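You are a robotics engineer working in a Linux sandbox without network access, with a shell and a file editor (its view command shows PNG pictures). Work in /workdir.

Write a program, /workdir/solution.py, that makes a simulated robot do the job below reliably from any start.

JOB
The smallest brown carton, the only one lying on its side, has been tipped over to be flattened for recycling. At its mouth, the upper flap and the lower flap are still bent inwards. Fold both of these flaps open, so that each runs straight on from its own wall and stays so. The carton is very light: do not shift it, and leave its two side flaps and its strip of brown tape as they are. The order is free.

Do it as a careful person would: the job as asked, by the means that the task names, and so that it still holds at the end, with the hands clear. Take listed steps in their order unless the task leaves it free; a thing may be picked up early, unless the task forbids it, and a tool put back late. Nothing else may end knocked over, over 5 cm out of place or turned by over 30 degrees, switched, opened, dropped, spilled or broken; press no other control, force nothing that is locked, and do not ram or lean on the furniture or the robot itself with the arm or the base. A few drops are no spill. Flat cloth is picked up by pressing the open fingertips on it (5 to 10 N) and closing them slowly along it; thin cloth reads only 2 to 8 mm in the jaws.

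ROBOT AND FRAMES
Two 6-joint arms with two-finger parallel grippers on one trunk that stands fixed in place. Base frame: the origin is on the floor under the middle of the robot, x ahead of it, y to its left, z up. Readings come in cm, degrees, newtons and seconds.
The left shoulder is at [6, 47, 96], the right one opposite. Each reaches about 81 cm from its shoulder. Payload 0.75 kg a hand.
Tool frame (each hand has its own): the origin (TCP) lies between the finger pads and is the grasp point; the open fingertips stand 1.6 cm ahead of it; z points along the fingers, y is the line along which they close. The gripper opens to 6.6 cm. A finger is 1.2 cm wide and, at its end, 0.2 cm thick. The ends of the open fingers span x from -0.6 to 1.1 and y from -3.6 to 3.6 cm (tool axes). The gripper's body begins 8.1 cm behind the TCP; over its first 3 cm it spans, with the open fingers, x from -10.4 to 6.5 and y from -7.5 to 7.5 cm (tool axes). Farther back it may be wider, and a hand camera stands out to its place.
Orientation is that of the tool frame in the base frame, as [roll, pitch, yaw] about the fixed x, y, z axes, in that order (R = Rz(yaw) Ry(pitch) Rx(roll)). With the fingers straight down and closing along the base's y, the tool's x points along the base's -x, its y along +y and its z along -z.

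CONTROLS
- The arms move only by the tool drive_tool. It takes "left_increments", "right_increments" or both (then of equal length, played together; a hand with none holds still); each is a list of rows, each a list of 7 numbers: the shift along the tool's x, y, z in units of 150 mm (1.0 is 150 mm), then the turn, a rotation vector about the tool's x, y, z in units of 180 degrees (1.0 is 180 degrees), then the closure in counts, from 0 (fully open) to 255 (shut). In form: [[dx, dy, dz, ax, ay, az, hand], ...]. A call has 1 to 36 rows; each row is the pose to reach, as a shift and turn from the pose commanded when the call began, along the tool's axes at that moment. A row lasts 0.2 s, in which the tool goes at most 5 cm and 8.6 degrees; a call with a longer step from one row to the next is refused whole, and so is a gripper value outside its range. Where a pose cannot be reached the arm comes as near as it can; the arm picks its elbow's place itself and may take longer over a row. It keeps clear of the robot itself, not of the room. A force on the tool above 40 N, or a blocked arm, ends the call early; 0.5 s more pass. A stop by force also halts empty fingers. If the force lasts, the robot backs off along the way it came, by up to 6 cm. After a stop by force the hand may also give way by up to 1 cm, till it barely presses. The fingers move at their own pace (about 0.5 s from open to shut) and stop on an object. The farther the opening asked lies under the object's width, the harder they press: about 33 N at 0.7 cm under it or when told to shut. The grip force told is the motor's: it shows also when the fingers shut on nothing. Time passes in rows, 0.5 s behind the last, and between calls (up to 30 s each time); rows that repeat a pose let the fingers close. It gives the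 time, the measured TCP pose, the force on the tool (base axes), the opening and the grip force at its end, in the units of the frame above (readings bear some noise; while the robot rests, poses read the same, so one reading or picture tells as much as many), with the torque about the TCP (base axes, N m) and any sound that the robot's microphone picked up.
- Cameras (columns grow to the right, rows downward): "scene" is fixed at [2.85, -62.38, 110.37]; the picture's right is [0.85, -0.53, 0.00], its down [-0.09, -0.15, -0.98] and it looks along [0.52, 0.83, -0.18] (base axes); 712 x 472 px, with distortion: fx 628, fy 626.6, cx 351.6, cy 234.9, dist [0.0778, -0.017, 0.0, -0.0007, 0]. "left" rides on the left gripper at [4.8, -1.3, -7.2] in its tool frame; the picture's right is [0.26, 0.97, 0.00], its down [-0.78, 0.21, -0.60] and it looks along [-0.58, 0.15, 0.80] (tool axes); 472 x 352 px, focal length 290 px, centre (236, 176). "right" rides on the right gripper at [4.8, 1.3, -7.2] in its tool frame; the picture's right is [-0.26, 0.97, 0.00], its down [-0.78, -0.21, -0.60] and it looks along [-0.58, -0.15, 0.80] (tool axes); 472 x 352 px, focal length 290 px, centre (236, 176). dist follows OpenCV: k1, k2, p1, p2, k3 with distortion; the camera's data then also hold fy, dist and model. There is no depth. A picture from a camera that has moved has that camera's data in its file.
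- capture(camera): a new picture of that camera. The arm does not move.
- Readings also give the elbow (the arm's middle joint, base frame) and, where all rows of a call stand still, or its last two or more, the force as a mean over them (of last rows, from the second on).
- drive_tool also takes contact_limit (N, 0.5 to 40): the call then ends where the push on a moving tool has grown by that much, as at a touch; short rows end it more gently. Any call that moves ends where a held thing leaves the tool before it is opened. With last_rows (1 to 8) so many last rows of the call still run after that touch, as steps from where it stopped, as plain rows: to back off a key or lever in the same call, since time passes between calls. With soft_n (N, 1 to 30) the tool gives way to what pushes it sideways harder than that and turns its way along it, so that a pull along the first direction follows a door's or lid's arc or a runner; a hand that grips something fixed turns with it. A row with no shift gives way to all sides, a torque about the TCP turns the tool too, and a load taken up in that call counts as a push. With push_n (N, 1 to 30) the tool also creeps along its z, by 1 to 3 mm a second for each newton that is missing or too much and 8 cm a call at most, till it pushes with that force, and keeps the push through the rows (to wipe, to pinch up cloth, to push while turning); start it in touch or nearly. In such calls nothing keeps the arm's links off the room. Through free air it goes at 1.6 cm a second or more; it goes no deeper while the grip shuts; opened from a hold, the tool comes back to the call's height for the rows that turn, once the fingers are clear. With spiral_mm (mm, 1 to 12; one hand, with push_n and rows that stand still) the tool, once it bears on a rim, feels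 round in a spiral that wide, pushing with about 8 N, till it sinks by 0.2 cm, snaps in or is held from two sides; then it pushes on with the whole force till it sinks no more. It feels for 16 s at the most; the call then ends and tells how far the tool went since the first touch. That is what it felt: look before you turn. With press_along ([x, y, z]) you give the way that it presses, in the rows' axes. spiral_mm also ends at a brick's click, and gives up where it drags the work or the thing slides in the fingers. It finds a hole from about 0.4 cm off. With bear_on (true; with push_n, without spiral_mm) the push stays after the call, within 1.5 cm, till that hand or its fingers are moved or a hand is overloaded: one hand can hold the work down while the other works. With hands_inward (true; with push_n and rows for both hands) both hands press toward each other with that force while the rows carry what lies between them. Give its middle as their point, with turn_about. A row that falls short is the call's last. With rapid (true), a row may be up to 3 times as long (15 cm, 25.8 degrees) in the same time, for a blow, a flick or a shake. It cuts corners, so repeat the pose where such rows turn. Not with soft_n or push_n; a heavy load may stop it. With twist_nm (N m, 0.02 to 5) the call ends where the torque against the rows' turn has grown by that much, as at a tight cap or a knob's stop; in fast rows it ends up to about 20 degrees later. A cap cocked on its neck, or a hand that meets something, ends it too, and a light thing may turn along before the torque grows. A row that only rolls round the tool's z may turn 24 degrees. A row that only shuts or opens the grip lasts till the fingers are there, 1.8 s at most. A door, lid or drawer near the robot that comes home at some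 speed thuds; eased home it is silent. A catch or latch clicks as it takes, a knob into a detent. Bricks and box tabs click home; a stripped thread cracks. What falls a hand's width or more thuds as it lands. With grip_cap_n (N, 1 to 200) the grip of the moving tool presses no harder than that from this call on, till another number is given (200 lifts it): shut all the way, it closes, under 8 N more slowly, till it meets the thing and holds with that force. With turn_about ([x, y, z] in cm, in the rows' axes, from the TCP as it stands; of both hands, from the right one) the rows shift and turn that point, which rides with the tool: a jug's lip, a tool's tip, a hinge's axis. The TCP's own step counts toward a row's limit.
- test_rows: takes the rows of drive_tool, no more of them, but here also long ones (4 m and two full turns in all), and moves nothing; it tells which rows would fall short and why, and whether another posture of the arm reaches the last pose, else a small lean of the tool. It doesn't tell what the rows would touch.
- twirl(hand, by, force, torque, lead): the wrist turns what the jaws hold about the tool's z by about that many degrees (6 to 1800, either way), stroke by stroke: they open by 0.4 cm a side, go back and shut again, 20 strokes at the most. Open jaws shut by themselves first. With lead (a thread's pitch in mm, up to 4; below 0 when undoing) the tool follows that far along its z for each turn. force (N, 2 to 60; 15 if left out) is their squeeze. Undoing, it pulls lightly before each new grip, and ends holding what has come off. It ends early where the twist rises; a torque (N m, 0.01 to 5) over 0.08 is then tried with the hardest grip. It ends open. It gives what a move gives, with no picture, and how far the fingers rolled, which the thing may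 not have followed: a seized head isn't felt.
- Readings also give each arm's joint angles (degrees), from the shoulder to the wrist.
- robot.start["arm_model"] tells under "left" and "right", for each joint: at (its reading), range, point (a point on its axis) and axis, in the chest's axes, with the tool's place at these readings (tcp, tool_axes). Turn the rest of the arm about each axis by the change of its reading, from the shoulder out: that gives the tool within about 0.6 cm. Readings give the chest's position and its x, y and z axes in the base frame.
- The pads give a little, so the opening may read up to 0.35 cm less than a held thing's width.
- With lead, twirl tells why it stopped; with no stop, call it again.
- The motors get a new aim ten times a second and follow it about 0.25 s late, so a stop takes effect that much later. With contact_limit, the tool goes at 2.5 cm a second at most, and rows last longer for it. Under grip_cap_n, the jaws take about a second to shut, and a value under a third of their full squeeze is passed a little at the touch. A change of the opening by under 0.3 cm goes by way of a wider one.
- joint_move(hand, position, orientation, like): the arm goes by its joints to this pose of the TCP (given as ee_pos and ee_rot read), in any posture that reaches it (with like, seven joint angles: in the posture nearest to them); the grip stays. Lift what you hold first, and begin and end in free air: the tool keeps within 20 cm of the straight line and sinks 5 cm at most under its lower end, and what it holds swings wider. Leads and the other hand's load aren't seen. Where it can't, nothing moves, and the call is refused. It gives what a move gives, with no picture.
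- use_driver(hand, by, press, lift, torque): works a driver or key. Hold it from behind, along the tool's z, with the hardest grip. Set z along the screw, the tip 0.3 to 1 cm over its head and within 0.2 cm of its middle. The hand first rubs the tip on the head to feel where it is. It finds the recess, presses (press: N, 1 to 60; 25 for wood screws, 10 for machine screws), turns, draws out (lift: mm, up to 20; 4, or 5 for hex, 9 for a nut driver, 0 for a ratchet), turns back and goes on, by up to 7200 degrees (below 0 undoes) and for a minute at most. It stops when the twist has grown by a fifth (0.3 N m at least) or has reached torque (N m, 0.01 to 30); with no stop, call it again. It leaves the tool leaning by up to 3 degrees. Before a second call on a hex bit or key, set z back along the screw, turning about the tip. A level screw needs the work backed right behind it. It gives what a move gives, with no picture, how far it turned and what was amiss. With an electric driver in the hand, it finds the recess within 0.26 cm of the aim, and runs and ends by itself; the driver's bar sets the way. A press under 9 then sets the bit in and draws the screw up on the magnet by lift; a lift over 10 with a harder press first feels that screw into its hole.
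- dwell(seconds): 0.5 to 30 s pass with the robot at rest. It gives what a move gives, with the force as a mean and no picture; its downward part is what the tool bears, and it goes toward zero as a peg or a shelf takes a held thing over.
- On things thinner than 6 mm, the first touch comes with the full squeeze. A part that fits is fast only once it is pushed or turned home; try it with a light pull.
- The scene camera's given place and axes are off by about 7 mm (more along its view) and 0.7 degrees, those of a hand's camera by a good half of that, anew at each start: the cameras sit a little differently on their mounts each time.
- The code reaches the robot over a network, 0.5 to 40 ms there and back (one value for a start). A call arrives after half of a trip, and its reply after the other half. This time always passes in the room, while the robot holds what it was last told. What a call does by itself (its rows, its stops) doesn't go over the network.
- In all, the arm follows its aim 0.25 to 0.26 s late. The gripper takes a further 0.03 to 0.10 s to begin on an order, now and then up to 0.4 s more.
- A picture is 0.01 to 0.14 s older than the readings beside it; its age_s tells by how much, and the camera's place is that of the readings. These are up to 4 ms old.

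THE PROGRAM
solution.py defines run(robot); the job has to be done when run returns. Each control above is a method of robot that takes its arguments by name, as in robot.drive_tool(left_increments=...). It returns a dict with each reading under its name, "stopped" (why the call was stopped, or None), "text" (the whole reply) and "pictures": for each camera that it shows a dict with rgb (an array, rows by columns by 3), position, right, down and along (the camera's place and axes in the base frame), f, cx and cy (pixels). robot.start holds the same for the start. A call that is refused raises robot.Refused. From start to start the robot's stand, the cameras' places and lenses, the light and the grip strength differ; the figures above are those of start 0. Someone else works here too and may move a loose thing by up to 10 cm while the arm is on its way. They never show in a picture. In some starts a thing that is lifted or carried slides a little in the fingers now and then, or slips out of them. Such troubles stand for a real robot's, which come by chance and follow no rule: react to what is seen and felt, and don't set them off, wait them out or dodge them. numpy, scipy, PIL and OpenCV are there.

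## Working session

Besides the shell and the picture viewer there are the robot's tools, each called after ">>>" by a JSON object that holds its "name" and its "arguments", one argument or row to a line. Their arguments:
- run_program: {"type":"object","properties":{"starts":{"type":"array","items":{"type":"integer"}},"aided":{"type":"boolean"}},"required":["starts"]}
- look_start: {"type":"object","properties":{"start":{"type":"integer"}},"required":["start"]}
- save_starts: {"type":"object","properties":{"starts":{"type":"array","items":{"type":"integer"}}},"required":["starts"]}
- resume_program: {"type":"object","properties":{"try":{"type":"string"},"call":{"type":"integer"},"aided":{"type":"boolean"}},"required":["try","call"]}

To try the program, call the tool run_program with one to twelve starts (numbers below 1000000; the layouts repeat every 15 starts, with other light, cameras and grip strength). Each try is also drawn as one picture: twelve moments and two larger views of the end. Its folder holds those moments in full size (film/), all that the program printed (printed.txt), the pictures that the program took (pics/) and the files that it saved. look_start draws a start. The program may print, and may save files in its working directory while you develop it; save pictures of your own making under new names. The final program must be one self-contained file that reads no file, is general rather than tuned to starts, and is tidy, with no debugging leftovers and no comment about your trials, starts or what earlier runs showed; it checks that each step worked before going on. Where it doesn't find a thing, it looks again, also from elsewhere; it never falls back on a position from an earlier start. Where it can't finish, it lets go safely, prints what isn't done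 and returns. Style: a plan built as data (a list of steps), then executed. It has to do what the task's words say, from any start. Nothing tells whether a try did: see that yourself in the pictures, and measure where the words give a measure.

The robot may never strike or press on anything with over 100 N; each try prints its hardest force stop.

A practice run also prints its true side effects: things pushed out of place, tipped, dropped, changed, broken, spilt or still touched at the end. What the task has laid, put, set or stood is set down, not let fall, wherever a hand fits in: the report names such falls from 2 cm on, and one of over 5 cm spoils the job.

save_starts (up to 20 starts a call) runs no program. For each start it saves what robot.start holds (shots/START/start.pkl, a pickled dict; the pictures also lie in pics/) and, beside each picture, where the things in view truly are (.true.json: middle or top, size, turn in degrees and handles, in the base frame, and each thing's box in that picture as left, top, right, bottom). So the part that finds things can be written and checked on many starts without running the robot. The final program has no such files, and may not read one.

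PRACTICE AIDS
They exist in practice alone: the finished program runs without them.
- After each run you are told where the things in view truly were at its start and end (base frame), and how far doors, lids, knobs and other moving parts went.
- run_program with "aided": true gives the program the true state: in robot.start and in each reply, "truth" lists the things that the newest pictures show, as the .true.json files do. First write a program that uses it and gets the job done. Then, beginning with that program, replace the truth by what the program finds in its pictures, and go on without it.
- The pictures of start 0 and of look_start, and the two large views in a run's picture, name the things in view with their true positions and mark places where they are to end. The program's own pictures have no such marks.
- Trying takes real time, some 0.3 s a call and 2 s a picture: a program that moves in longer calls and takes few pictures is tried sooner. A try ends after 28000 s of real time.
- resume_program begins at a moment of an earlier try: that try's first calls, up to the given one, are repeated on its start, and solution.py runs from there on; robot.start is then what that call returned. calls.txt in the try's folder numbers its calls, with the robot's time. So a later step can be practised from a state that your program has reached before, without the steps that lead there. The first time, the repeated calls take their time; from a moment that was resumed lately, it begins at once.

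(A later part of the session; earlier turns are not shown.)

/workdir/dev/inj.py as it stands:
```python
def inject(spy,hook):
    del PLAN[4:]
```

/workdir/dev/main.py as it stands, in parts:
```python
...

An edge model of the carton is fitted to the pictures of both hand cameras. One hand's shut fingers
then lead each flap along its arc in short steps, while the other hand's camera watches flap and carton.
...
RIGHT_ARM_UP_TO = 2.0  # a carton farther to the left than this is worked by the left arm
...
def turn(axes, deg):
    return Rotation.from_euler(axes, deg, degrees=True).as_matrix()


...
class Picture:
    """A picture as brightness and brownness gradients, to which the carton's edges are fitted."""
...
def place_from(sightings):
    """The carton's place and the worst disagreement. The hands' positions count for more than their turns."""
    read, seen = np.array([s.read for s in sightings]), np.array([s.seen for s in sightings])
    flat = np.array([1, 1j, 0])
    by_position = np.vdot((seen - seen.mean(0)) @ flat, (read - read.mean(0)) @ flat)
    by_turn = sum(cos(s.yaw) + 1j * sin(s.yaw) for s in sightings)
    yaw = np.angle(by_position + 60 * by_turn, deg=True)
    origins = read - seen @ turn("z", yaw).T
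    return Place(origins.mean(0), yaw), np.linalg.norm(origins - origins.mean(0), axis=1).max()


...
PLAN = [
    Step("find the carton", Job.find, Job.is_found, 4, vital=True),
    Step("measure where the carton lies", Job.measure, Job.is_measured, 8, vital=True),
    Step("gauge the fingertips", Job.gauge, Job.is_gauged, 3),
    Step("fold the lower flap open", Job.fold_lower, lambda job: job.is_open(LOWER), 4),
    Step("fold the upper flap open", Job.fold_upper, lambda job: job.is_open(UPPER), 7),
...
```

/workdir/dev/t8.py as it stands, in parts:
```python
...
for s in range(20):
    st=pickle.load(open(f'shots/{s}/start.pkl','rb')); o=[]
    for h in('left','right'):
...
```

>>> {"name": "run_program", "arguments": {
  "starts": [3,7,12,8,10,6],
  "aided": true
}}

```text
start 3: the program ran to its end; ended at 132 s after 181 calls; force stops 0; side effects: none; picture: runs/024_start3/film.png
truly, at the start (base frame, cm): small carton top front flap middle [50.8, -4.6, 74.5], turned to 43.2 degrees (shut 90.0, open 0.0); small carton top back flap middle [51.3, -4.7, 89.1], turned to 56.5 degrees (shut 90.0, open 0.0); small carton top right flap middle [49.5, -12.7, 82.0], turned to -19.6 degrees (shut 90.0, open 0.0); small carton top left flap middle [49.7, 3.0, 82.0], turned to -12.7 degrees (shut 90.0, open 0.0); small carton end panel middle [59.5, -4.8, 92.0], turned to 0.0 degrees (shut 0.0, open 88.0); small carton tape middle [60.7, -4.8, 92.6], turned -91.0 degrees; small carton side panel middle [59.4, -11.7, 82.1], turned to -0.0 degrees (shut 0.0, open 88.0); small carton tape length middle [64.1, -4.9, 92.2], turned to 23.3 degrees (shut 0.0, open 165.0); small carton far side panel middle [59.7, 2.1, 82.1], turned to -0.0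 degrees (shut 0.0, open 88.0); small carton bottom right flap middle [66.2, -8.4, 82.1], turned to 90.0 degrees (shut 90.0, open 0.0); small carton middle [59.6, -4.8, 72.2], turned -91.0 degrees; small carton bottom front flap middle [65.9, -4.9, 75.6], turned to 90.2 degrees (shut 90.0, open 0.0)
truly, at the end (base frame, cm): small carton top front flap middle [49.9, -4.4, 72.5], turned to 6.7 degrees (shut 90.0, open 0.0); small carton top back flap middle [49.8, -4.4, 92.0], turned to -1.0 degrees (shut 90.0, open 0.0); small carton top right flap middle [49.5, -12.4, 82.0], turned to -19.6 degrees (shut 90.0, open 0.0); small carton top left flap middle [49.9, 3.3, 82.0], turned to -12.7 degrees (shut 90.0, open 0.0); small carton side panel middle [59.4, -11.6, 82.1], turned to 0.0 degrees (shut 0.0, open 88.0); small carton end panel middle [59.6, -4.7, 92.0], turned to 0.0 degrees (shut 0.0, open 88.0); small carton far side panel middle [59.8, 2.2, 82.1], turned to -0.0 degrees (shut 0.0, open 88.0); small carton tape middle [60.8, -4.7, 92.6], turned -92.0 degrees; small carton tape length middle [64.1, -4.9, 92.2], turned to 23.1 degrees (shut 0.0, open 165.0); small carton bottom back flap middle [65.9, -4.9, 88.6], turned to 89.8 degrees (shut 90.0, open 0.0); small carton bottom right flap middle [66.1, -8.4, 82.1], turned to 90.0 degrees (shut 90.0, open 0.0); small carton bottom left flap middle [66.4, -1.4, 82.1], turned to 90.0 degrees (shut 90.0, open 0.0); small carton middle [59.6, -4.7, 72.2], turned -92.0 degrees
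truly, parts that move: small carton top front flap turns from 90 (shut) to 0 (open) degrees: 43.2 at the start, 0.1 to 43.2 on the way, 6.7 at the end; small carton top back flap turns from 90 (shut) to 0 (open) degrees: 56.5 at the start, -32 to 56.6 on the way, -1 at the end; small carton top right flap turns from 90 (shut) to 0 (open) degrees: -19.6 at the start, -19.6 to -19.6 on the way, -19.6 at the end; small carton top left flap turns from 90 (shut) to 0 (open) degrees: -12.7 at the start, -12.7 to -12.7 on the way, -12.7 at the end; small carton end panel turns from 0 (shut) to 88 (open) degrees: 0 at the start, 0 to 0 on the way, 0 at the end; small carton side panel turns from 0 (shut) to 88 (open) degrees: -0 at the start, -0 to -0 on the way, 0 at the end; small carton tape length turns from 0 (shut) to 165 (open) degrees: 23.3 at the start, 23.1 to 23.3 on the way, 23.1 at the end; small carton far side panel turns from 0 (shut) to 88 (open) degrees: -0 at the start, -0 to -0 on the way, -0 at the end
measure t 15.6 [-0.16 -0.22  0.14] -0.0
gauge t 40.1 miss [-0.18 -1.12 -0.99] [0.07, 0.06] [56.5 43.2] [0. 0. 0.]
fold_lower t 61.9 seen [56.  8.] true [ 56.6   6.7 -12.7 -19.6] shift [0. 0. 0.] tip 0.0
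fold_upper t 86.6 seen [11.  8.] true [  9.8   8.3 -12.7 -19.6] shift [0.  0.1 0. ] tip 0.2
fold_upper t 107.3 seen [-1.  8.] true [ -2.1   8.9 -12.7 -19.6] shift [0.  0.2 0. ] tip 0.2
fold_lower t 124.9 seen [-1.  9.] true [ -1.    6.7 -12.7 -19.6] shift [0.  0.2 0. ] tip 0.2
inspect t 132.0 seen [-1.  9.] true [ -1.    6.7 -12.7 -19.6] shift [0.  0.2 0. ] tip 0.2
Done: the upper flap is -1 and the lower flap 9 degrees off straight.

start 7: the program ran to its end; ended at 130 s after 185 calls; force stops 0; side effects: none; picture: runs/024_start7/film.png
truly, at the start (base frame, cm): small carton top front flap middle [45.8, -4.6, 74.5], turned to 43.2 degrees (shut 90.0, open 0.0); small carton top back flap middle [46.3, -4.7, 89.1], turned to 56.5 degrees (shut 90.0, open 0.0); small carton top left flap middle [44.7, 3.0, 82.0], turned to -12.7 degrees (shut 90.0, open 0.0); small carton top right flap middle [44.5, -12.7, 82.0], turned to -19.6 degrees (shut 90.0, open 0.0); small carton end panel middle [54.5, -4.8, 92.0], turned to 0.0 degrees (shut 0.0, open 88.0); small carton tape middle [55.7, -4.8, 92.6], turned -91.0 degrees; small carton far side panel middle [54.7, 2.1, 82.1], turned to -0.0 degrees (shut 0.0, open 88.0); small carton side panel middle [54.4, -11.7, 82.1], turned to -0.0 degrees (shut 0.0, open 88.0); small carton tape length middle [59.1, -4.9, 92.2], turned to 23.3 degrees (shut 0.0, open 165.0); small carton middle [54.6, -4.8, 72.2], turned -91.0 degrees; small carton bottom front flap middle [60.9, -4.9, 75.6], turned to 90.2 degrees (shut 90.0, open 0.0)
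truly, at the end (base frame, cm): small carton top front flap middle [44.9, -4.4, 72.5], turned to 6.7 degrees (shut 90.0, open 0.0); small carton top back flap middle [44.9, -4.4, 92.1], turned to -2.1 degrees (shut 90.0, open 0.0); small carton top right flap middle [44.5, -12.4, 82.0], turned to -19.6 degrees (shut 90.0, open 0.0); small carton top left flap middle [44.9, 3.3, 82.0], turned to -12.7 degrees (shut 90.0, open 0.0); small carton side panel middle [54.4, -11.6, 82.1], turned to 0.0 degrees (shut 0.0, open 88.0); small carton far side panel middle [54.8, 2.2, 82.1], turned to -0.0 degrees (shut 0.0, open 88.0); small carton end panel middle [54.6, -4.7, 92.0], turned to 0.0 degrees (shut 0.0, open 88.0); small carton tape middle [55.8, -4.7, 92.6], turned -92.0 degrees; small carton tape length middle [59.2, -4.9, 92.2], turned to 23.1 degrees (shut 0.0, open 165.0); small carton bottom back flap middle [60.9, -4.9, 88.6], turned to 89.8 degrees (shut 90.0, open 0.0); small carton bottom right flap middle [61.2, -8.4, 82.1], turned to 90.0 degrees (shut 90.0, open 0.0); small carton bottom left flap middle [61.4, -1.4, 82.1], turned to 90.0 degrees (shut 90.0, open 0.0); small carton middle [54.6, -4.7, 72.2], turned -92.0 degrees
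truly, parts that move: small carton top front flap turns from 90 (shut) to 0 (open) degrees: 43.2 at the start, 0.1 to 43.2 on the way, 6.7 at the end; small carton top back flap turns from 90 (shut) to 0 (open) degrees: 56.5 at the start, -33.7 to 56.6 on the way, -2.1 at the end; small carton top left flap turns from 90 (shut) to 0 (open) degrees: -12.7 at the start, -12.7 to -12.7 on the way, -12.7 at the end; small carton top right flap turns from 90 (shut) to 0 (open) degrees: -19.6 at the start, -19.6 to -19.6 on the way, -19.6 at the end; small carton end panel turns from 0 (shut) to 88 (open) degrees: 0 at the start, 0 to 0 on the way, 0 at the end; small carton far side panel turns from 0 (shut) to 88 (open) degrees: -0 at the start, -0 to -0 on the way, -0 at the end; small carton side panel turns from 0 (shut) to 88 (open) degrees: -0 at the start, -0 to -0 on the way, 0 at the end; small carton tape length turns from 0 (shut) to 165 (open) degrees: 23.3 at the start, 23.1 to 23.3 on the way, 23.1 at the end
measure t 15.5 [-0.06 -0.08 -0.46] -0.3
gauge t 39.1 miss [-0.04 -1.48 -1.27] [0.07, 0.06] [56.5 43.2] [0. 0. 0.]
fold_lower t 60.5 seen [56.  8.] true [ 56.6   6.7 -12.7 -19.6] shift [0. 0. 0.] tip 0.0
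fold_upper t 84.3 seen [12.  8.] true [ 10.6   8.1 -12.7 -19.6] shift [0.  0.1 0. ] tip 0.4
fold_upper t 105.2 seen [0. 8.] true [ -3.5   8.9 -12.7 -19.6] shift [0.  0.2 0. ] tip 0.4
fold_lower t 122.8 seen [0. 8.] true [ -2.1   6.7 -12.7 -19.6] shift [0.  0.2 0. ] tip 0.2
inspect t 129.9 seen [0. 8.] true [ -2.1   6.7 -12.7 -19.6] shift [0.  0.2 0. ] tip 0.2
Done: the upper flap is 0 and the lower flap 8 degrees off straight.

start 12: the program ran to its end; ended at 127 s after 179 calls; force stops 0; side effects: none; picture: runs/024_start12/film.png
truly, at the start (base frame, cm): small carton top front flap middle [45.8, -4.7, 74.5], turned to 43.2 degrees (shut 90.0, open 0.0); small carton top back flap middle [46.3, -4.7, 89.1], turned to 56.5 degrees (shut 90.0, open 0.0); small carton top left flap middle [44.7, 3.0, 82.0], turned to -12.7 degrees (shut 90.0, open 0.0); small carton end panel middle [54.5, -4.8, 92.0], turned to 0.0 degrees (shut 0.0, open 88.0); small carton tape middle [55.7, -4.8, 92.6], turned -91.0 degrees; small carton top right flap middle [44.5, -12.7, 82.0], turned to -19.6 degrees (shut 90.0, open 0.0); small carton tape length middle [59.1, -4.9, 92.2], turned to 23.3 degrees (shut 0.0, open 165.0); small carton far side panel middle [54.7, 2.1, 82.1], turned to -0.0 degrees (shut 0.0, open 88.0); small carton side panel middle [54.4, -11.7, 82.1], turned to -0.0 degrees (shut 0.0, open 88.0); small carton middle [54.6, -4.8, 72.2], turned -91.0 degrees; small carton bottom front flap middle [60.9, -4.9, 75.6], turned to 90.2 degrees (shut 90.0, open 0.0)
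truly, at the end (base frame, cm): small carton top front flap middle [45.0, -4.7, 72.5], turned to 6.7 degrees (shut 90.0, open 0.0); small carton top back flap middle [44.9, -4.7, 91.9], turned to 1.2 degrees (shut 90.0, open 0.0); small carton top right flap middle [44.7, -12.7, 82.0], turned to -19.6 degrees (shut 90.0, open 0.0); small carton top left flap middle [44.8, 3.0, 82.0], turned to -12.7 degrees (shut 90.0, open 0.0); small carton side panel middle [54.6, -11.7, 82.1], turned to 0.0 degrees (shut 0.0, open 88.0); small carton end panel middle [54.7, -4.8, 92.0], turned to 0.0 degrees (shut 0.0, open 88.0); small carton far side panel middle [54.8, 2.1, 82.1], turned to -0.0 degrees (shut 0.0, open 88.0); small carton tape middle [55.9, -4.8, 92.6], turned -91.0 degrees; small carton tape length middle [59.2, -4.9, 92.2], turned to 23.1 degrees (shut 0.0, open 165.0); small carton bottom back flap middle [61.0, -4.9, 88.6], turned to 89.8 degrees (shut 90.0, open 0.0); small carton bottom right flap middle [61.3, -8.4, 82.1], turned to 90.0 degrees (shut 90.0, open 0.0); small carton bottom left flap middle [61.4, -1.4, 82.1], turned to 90.0 degrees (shut 90.0, open 0.0); small carton middle [54.7, -4.8, 72.2], turned -91.0 degrees
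truly, parts that move: small carton top front flap turns from 90 (shut) to 0 (open) degrees: 43.2 at the start, 0.1 to 43.2 on the way, 6.7 at the end; small carton top back flap turns from 90 (shut) to 0 (open) degrees: 56.5 at the start, -31.1 to 56.6 on the way, 1.2 at the end; small carton top left flap turns from 90 (shut) to 0 (open) degrees: -12.7 at the start, -12.7 to -12.7 on the way, -12.7 at the end; small carton end panel turns from 0 (shut) to 88 (open) degrees: 0 at the start, 0 to 0 on the way, 0 at the end; small carton top right flap turns from 90 (shut) to 0 (open) degrees: -19.6 at the start, -19.6 to -19.6 on the way, -19.6 at the end; small carton tape length turns from 0 (shut) to 165 (open) degrees: 23.3 at the start, 23.1 to 23.3 on the way, 23.1 at the end; small carton far side panel turns from 0 (shut) to 88 (open) degrees: -0 at the start, -0 to -0 on the way, -0 at the end; small carton side panel turns from 0 (shut) to 88 (open) degrees: -0 at the start, -0 to -0 on the way, 0 at the end
measure t 15.3 [ 0.11  0.06 -0.72] 1.0
gauge t 39.1 miss [-1.71 -0.27 -1.99] [0.08, 0.09] [56.5 43.2] [0. 0. 0.]
fold_lower t 60.1 seen [55.  8.] true [ 56.6   6.7 -12.7 -19.6] shift [0. 0. 0.] tip 0.0
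fold_upper t 84.5 seen [7. 8.] true [  5.1   8.3 -12.7 -19.6] shift [0.1 0.  0. ] tip 0.6
fold_upper t 103.3 seen [2. 8.] true [  0.2   8.8 -12.7 -19.6] shift [0.1 0.  0. ] tip 0.2
fold_lower t 119.6 seen [2. 8.] true [  1.2   6.7 -12.7 -19.6] shift [0.1 0.  0. ] tip 0.1
inspect t 126.7 seen [2. 8.] true [  1.2   6.7 -12.7 -19.6] shift [0.1 0.  0. ] tip 0.1
Done: the upper flap is 2 and the lower flap 8 degrees off straight.

start 8: the program ran to its end; ended at 137 s after 183 calls; force stops 0; side effects: none; picture: runs/024_start8/film.png
truly, at the start (base frame, cm): small carton top front flap middle [45.8, 0.4, 74.5], turned to 43.2 degrees (shut 90.0, open 0.0); small carton top back flap middle [46.3, 0.3, 89.1], turned to 56.5 degrees (shut 90.0, open 0.0); small carton top left flap middle [44.7, 8.0, 82.0], turned to -12.7 degrees (shut 90.0, open 0.0); small carton end panel middle [54.5, 0.2, 92.0], turned to 0.0 degrees (shut 0.0, open 88.0); small carton top right flap middle [44.5, -7.7, 82.0], turned to -19.6 degrees (shut 90.0, open 0.0); small carton far side panel middle [54.7, 7.1, 82.1], turned to -0.0 degrees (shut 0.0, open 88.0); small carton tape length middle [59.1, 0.1, 92.2], turned to 23.3 degrees (shut 0.0, open 165.0); small carton side panel middle [54.4, -6.7, 82.1], turned to -0.0 degrees (shut 0.0, open 88.0); small carton middle [54.6, 0.2, 72.2], turned -91.0 degrees
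truly, at the end (base frame, cm): small carton top front flap middle [45.0, 0.4, 72.5], turned to 6.7 degrees (shut 90.0, open 0.0); small carton top back flap middle [44.9, 0.4, 92.0], turned to -1.6 degrees (shut 90.0, open 0.0); small carton top right flap middle [44.6, -7.6, 82.0], turned to -19.6 degrees (shut 90.0, open 0.0); small carton top left flap middle [44.8, 8.1, 82.0], turned to -12.7 degrees (shut 90.0, open 0.0); small carton side panel middle [54.5, -6.7, 82.1], turned to 0.0 degrees (shut 0.0, open 88.0); small carton far side panel middle [54.8, 7.1, 82.1], turned to -0.0 degrees (shut 0.0, open 88.0); small carton end panel middle [54.6, 0.2, 92.0], turned to 0.0 degrees (shut 0.0, open 88.0); small carton tape middle [55.8, 0.2, 92.6], turned -91.0 degrees; small carton tape length middle [59.2, 0.1, 92.2], turned to 23.0 degrees (shut 0.0, open 165.0); small carton bottom back flap middle [60.9, 0.1, 88.6], turned to 89.8 degrees (shut 90.0, open 0.0); small carton bottom left flap middle [61.4, 3.6, 82.1], turned to 90.0 degrees (shut 90.0, open 0.0); small carton middle [54.7, 0.2, 72.2], turned -91.0 degrees
truly, parts that move: small carton top front flap turns from 90 (shut) to 0 (open) degrees: 43.2 at the start, 0.2 to 43.2 on the way, 6.7 at the end; small carton top back flap turns from 90 (shut) to 0 (open) degrees: 56.5 at the start, -33.7 to 56.6 on the way, -1.6 at the end; small carton top left flap turns from 90 (shut) to 0 (open) degrees: -12.7 at the start, -12.7 to -12.7 on the way, -12.7 at the end; small carton end panel turns from 0 (shut) to 88 (open) degrees: 0 at the start, 0 to 0 on the way, 0 at the end; small carton top right flap turns from 90 (shut) to 0 (open) degrees: -19.6 at the start, -19.6 to -19.6 on the way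, -19.6 at the end; small carton far side panel turns from 0 (shut) to 88 (open) degrees: -0 at the start, -0 to -0 on the way, -0 at the end; small carton tape length turns from 0 (shut) to 165 (open) degrees: 23.3 at the start, 23 to 23.3 on the way, 23 at the end; small carton side panel turns from 0 (shut) to 88 (open) degrees: -0 at the start, -0 to -0 on the way, 0 at the end
measure t 15.8 [ 0.08  0.2  -0.13] -0.8
gauge t 40.4 miss [ 0.59 -0.71 -0.2 ] [0.05, 0.05] [56.5 43.2] [0. 0. 0.]
fold_lower t 61.5 seen [55.  8.] true [ 56.6   6.7 -12.7 -19.6] shift [0. 0. 0.] tip 0.0
fold_upper t 89.9 seen [10.  8.] true [  8.1   8.6 -12.7 -19.6] shift [0.1 0.1 0. ] tip 0.6
fold_upper t 113.4 seen [0. 8.] true [ -2.9   9.3 -12.7 -19.6] shift [0.1 0.1 0. ] tip 0.2
fold_lower t 129.8 seen [0. 9.] true [ -1.6   6.7 -12.7 -19.6] shift [0.1 0.1 0. ] tip 0.1
inspect t 137.1 seen [0. 9.] true [ -1.6   6.7 -12.7 -19.6] shift [0.1 0.1 0. ] tip 0.1
Done: the upper flap is 0 and the lower flap 9 degrees off straight.

start 10: the program ran to its end; ended at 129 s after 181 calls; force stops 0; side effects: none; picture: runs/024_start10/film.png
truly, at the start (base frame, cm): small carton top front flap middle [45.8, -4.6, 74.5], turned to 43.2 degrees (shut 90.0, open 0.0); small carton top back flap middle [46.3, -4.7, 89.1], turned to 56.5 degrees (shut 90.0, open 0.0); small carton top right flap middle [44.5, -12.7, 82.0], turned to -19.6 degrees (shut 90.0, open 0.0); small carton end panel middle [54.5, -4.8, 92.0], turned to 0.0 degrees (shut 0.0, open 88.0); small carton tape middle [55.7, -4.8, 92.6], turned -91.0 degrees; small carton top left flap middle [44.7, 3.0, 82.0], turned to -12.7 degrees (shut 90.0, open 0.0); small carton side panel middle [54.4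, -11.7, 82.1], turned to -0.0 degrees (shut 0.0, open 88.0); small carton tape length middle [59.1, -4.9, 92.2], turned to 23.3 degrees (shut 0.0, open 165.0); small carton far side panel middle [54.7, 2.1, 82.1], turned to -0.0 degrees (shut 0.0, open 88.0); small carton middle [54.6, -4.8, 72.2], turned -91.0 degrees; small carton bottom front flap middle [60.9, -4.9, 75.6], turned to 90.2 degrees (shut 90.0, open 0.0)
truly, at the end (base frame, cm): small carton top front flap middle [44.9, -4.7, 72.5], turned to 6.7 degrees (shut 90.0, open 0.0); small carton top back flap middle [44.9, -4.7, 92.1], turned to -2.6 degrees (shut 90.0, open 0.0); small carton top right flap middle [44.6, -12.8, 82.0], turned to -19.6 degrees (shut 90.0, open 0.0); small carton top left flap middle [44.7, 2.9, 82.0], turned to -12.7 degrees (shut 90.0, open 0.0); small carton side panel middle [54.5, -11.7, 82.1], turned to 0.0 degrees (shut 0.0, open 88.0); small carton end panel middle [54.6, -4.8, 92.0], turned to 0.0 degrees (shut 0.0, open 88.0); small carton far side panel middle [54.7, 2.1, 82.1], turned to -0.0 degrees (shut 0.0, open 88.0); small carton tape middle [55.8, -4.8, 92.6], turned -90.0 degrees; small carton tape length middle [59.2, -4.9, 92.2], turned to 23.1 degrees (shut 0.0, open 165.0); small carton bottom back flap middle [60.9, -4.9, 88.6], turned to 89.8 degrees (shut 90.0, open 0.0); small carton middle [54.6, -4.8, 72.2], turned -91.0 degrees; small carton bottom left flap middle [61.3, -1.4, 82.1], turned to 90.0 degrees (shut 90.0, open 0.0)
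truly, parts that move: small carton top front flap turns from 90 (shut) to 0 (open) degrees: 43.2 at the start, 0.2 to 43.2 on the way, 6.7 at the end; small carton top back flap turns from 90 (shut) to 0 (open) degrees: 56.5 at the start, -34.3 to 56.6 on the way, -2.6 at the end; small carton top right flap turns from 90 (shut) to 0 (open) degrees: -19.6 at the start, -19.6 to -19.6 on the way, -19.6 at the end; small carton end panel turns from 0 (shut) to 88 (open) degrees: 0 at the start, 0 to 0 on the way, 0 at the end; small carton top left flap turns from 90 (shut) to 0 (open) degrees: -12.7 at the start, -12.7 to -12.7 on the way, -12.7 at the end; small carton side panel turns from 0 (shut) to 88 (open) degrees: -0 at the start, -0 to -0 on the way, 0 at the end; small carton tape length turns from 0 (shut) to 165 (open) degrees: 23.3 at the start, 23.1 to 23.3 on the way, 23.1 at the end; small carton far side panel turns from 0 (shut) to 88 (open) degrees: -0 at the start, -0 to -0 on the way, -0 at the end
measure t 15.6 [-0.6   0.39 -0.65] -0.4
gauge t 39.4 miss [-0.67 -0.19 -0.23] [0.05, 0.04] [56.5 43.2] [0. 0. 0.]
fold_lower t 59.6 seen [56.  8.] true [ 56.6   6.7 -12.7 -19.6] shift [0. 0. 0.] tip 0.0
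fold_upper t 85.0 seen [13.  8.] true [  9.5   8.3 -12.7 -19.6] shift [ 0.1 -0.1  0. ] tip 0.6
fold_upper t 106.3 seen [-2.  8.] true [ -3.3   9.  -12.7 -19.6] shift [ 0.1 -0.1  0. ] tip 0.2
fold_lower t 121.9 seen [-2.  8.] true [ -2.6   6.7 -12.7 -19.6] shift [ 0.1 -0.1  0. ] tip 0.1
inspect t 129.0 seen [-2.  8.] true [ -2.6   6.7 -12.7 -19.6] shift [ 0.1 -0.1  0. ] tip 0.1
Done: the upper flap is -2 and the lower flap 8 degrees off straight.

start 6: the program ran to its end; ended at 131 s after 181 calls; force stops 0; side effects: none; picture: runs/024_start6/film.png
truly, at the start (base frame, cm): small carton top front flap middle [50.8, -4.6, 74.5], turned to 43.2 degrees (shut 90.0, open 0.0); small carton top back flap middle [51.3, -4.7, 89.1], turned to 56.5 degrees (shut 90.0, open 0.0); small carton top left flap middle [49.7, 3.0, 82.0], turned to -12.7 degrees (shut 90.0, open 0.0); small carton top right flap middle [49.5, -12.7, 82.0], turned to -19.6 degrees (shut 90.0, open 0.0); small carton end panel middle [59.5, -4.8, 92.0], turned to 0.0 degrees (shut 0.0, open 88.0); small carton tape middle [60.7, -4.8, 92.6], turned -91.0 degrees; small carton far side panel middle [59.7, 2.1, 82.1], turned to -0.0 degrees (shut 0.0, open 88.0); small carton tape length middle [64.1, -4.9, 92.2], turned to 23.3 degrees (shut 0.0, open 165.0); small carton side panel middle [59.4, -11.7, 82.1], turned to -0.0 degrees (shut 0.0, open 88.0); small carton middle [59.6, -4.8, 72.2], turned -91.0 degrees
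truly, at the end (base frame, cm): small carton top front flap middle [49.9, -4.7, 72.5], turned to 6.7 degrees (shut 90.0, open 0.0); small carton top back flap middle [49.8, -4.7, 92.0], turned to -0.8 degrees (shut 90.0, open 0.0); small carton top right flap middle [49.6, -12.7, 82.0], turned to -19.6 degrees (shut 90.0, open 0.0); small carton top left flap middle [49.7, 2.9, 82.0], turned to -12.7 degrees (shut 90.0, open 0.0); small carton side panel middle [59.5, -11.7, 82.1], turned to 0.0 degrees (shut 0.0, open 88.0); small carton far side panel middle [59.7, 2.1, 82.1], turned to -0.0 degrees (shut 0.0, open 88.0); small carton end panel middle [59.6, -4.8, 92.0], turned to 0.0 degrees (shut 0.0, open 88.0); small carton tape middle [60.8, -4.8, 92.6], turned -90.0 degrees; small carton tape length middle [64.1, -4.9, 92.2], turned to 23.1 degrees (shut 0.0, open 165.0); small carton bottom back flap middle [65.9, -4.9, 88.6], turned to 89.8 degrees (shut 90.0, open 0.0); small carton bottom right flap middle [66.2, -8.4, 82.1], turned to 90.0 degrees (shut 90.0, open 0.0); small carton bottom left flap middle [66.3, -1.4, 82.1], turned to 90.0 degrees (shut 90.0, open 0.0); small carton middle [59.6, -4.8, 72.2], turned -91.0 degrees
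truly, parts that move: small carton top front flap turns from 90 (shut) to 0 (open) degrees: 43.2 at the start, 0.1 to 43.2 on the way, 6.7 at the end; small carton top back flap turns from 90 (shut) to 0 (open) degrees: 56.5 at the start, -32.8 to 56.6 on the way, -0.8 at the end; small carton top left flap turns from 90 (shut) to 0 (open) degrees: -12.7 at the start, -12.7 to -12.7 on the way, -12.7 at the end; small carton top right flap turns from 90 (shut) to 0 (open) degrees: -19.6 at the start, -19.6 to -19.6 on the way, -19.6 at the end; small carton end panel turns from 0 (shut) to 88 (open) degrees: 0 at the start, 0 to 0 on the way, 0 at the end; small carton far side panel turns from 0 (shut) to 88 (open) degrees: -0 at the start, -0 to -0 on the way, -0 at the end; small carton tape length turns from 0 (shut) to 165 (open) degrees: 23.3 at the start, 23.1 to 23.3 on the way, 23.1 at the end; small carton side panel turns from 0 (shut) to 88 (open) degrees: -0 at the start, -0 to -0 on the way, 0 at the end
measure t 15.8 [-0.23 -0.52  0.07] -0.9
gauge t 40.3 miss [-1.21  0.14  0.05] [0.08, 0.04] [56.5 43.2] [0. 0. 0.]
fold_lower t 60.7 seen [55.  8.] true [ 56.6   6.7 -12.7 -19.6] shift [0. 0. 0.] tip 0.0
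fold_upper t 85.7 seen [12.  8.] true [  8.5   8.3 -12.7 -19.6] shift [0. 0. 0.] tip 0.3
fold_upper t 106.3 seen [0. 8.] true [ -2.1   8.9 -12.7 -19.6] shift [0. 0. 0.] tip 0.2
fold_lower t 123.7 seen [0. 8.] true [ -0.8   6.7 -12.7 -19.6] shift [0. 0. 0.] tip 0.0
inspect t 130.9 seen [0. 8.] true [ -0.8   6.7 -12.7 -19.6] shift [0. 0. 0.] tip 0.0
Done: the upper flap is 0 and the lower flap 8 degrees off straight.
```

```bash
cd /workdir; cp dev/main.py dev/main_v4.py; ls shots | tr '\n' ' '; python3 - <<'E'
import pickle
K={s:list(pickle.load(open(f'shots/{s}/start.pkl','rb'))['pictures']['scene']['position']) for s in (0,1,2,4,5)}
K={s:[float(x) for x in v] for s,v in K.items()}
print(K)
open('dev/inj.py','w').write('''
def inject(spy,hook):
    global RIGHT_ARM_UP_TO
    K=%r
    s=min(K,key=lambda k:np.linalg.norm(np.subtract(K[k],spy.start['pictures']['scene']['position'])))
    print('inject for',s)
    if s==2: RIGHT_ARM_UP_TO=-20
    if s==4:
        f=Picture.search; n=[0]
        def g(self,a):
            r=f(self,a); n[0]+=1
            if n[0]<=8: print('survey',n[0],r and round(r.quality,2))
            return r if n[0]>6 else None
        Picture.search=g
        del PLAN[3:]
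    if s in (0,1,5):
        when,d={1:(16,(3,8,0)),0:(62.5,(1,-7,0)),5:(40.8,(1.5,1.5,0))}[s]; d=np.array(d,float); done=[]
        drive,note=spy.drive_tool,spy.note
        def note2(x):
            if done:
                x=dict(x)
                for h in('left','right'):
                    if h+'_ee_pos' in x: x[h+'_ee_pos']=list(np.array(x[h+'_ee_pos'])+d)
                x['truth']=[{**t,'pivot':list(np.array(t['pivot'])+d)} if 'pivot' in t else t for t in x.get('truth',[])]
            return note(x)
        def drive2(**k):
            x=drive(**k)
            if not done and x['time']>when:
                done.append(1); print('moved at',x['time'])
                rows={h+'_increments':[[*map(float,turn('xyz',x[h+'_ee_rot']).T@(-d*i/6)/15),0,0,0,0 if x[h+'_width']>3 else 255] for i in range(1,7)] for h in('left','right')}
                x=drive(**rows)
            return x
        spy.note,spy.drive_tool=note2,drive2
'''%K)
E
cat dev/main.py dev/wrap.py dev/inj.py > solution.py
```

```text
0 1 10 11 12 13 14 15 16 17 18 19 2 3 4 5 6 7 8 9 {0: [2.85, -62.38, 110.37], 1: [12.43, -66.79, 113.34], 2: [12.41, 62.34, 114.52], 4: [-9.39, -54.72, 118.83], 5: [-11.47, 48.6, 112.3]}
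```

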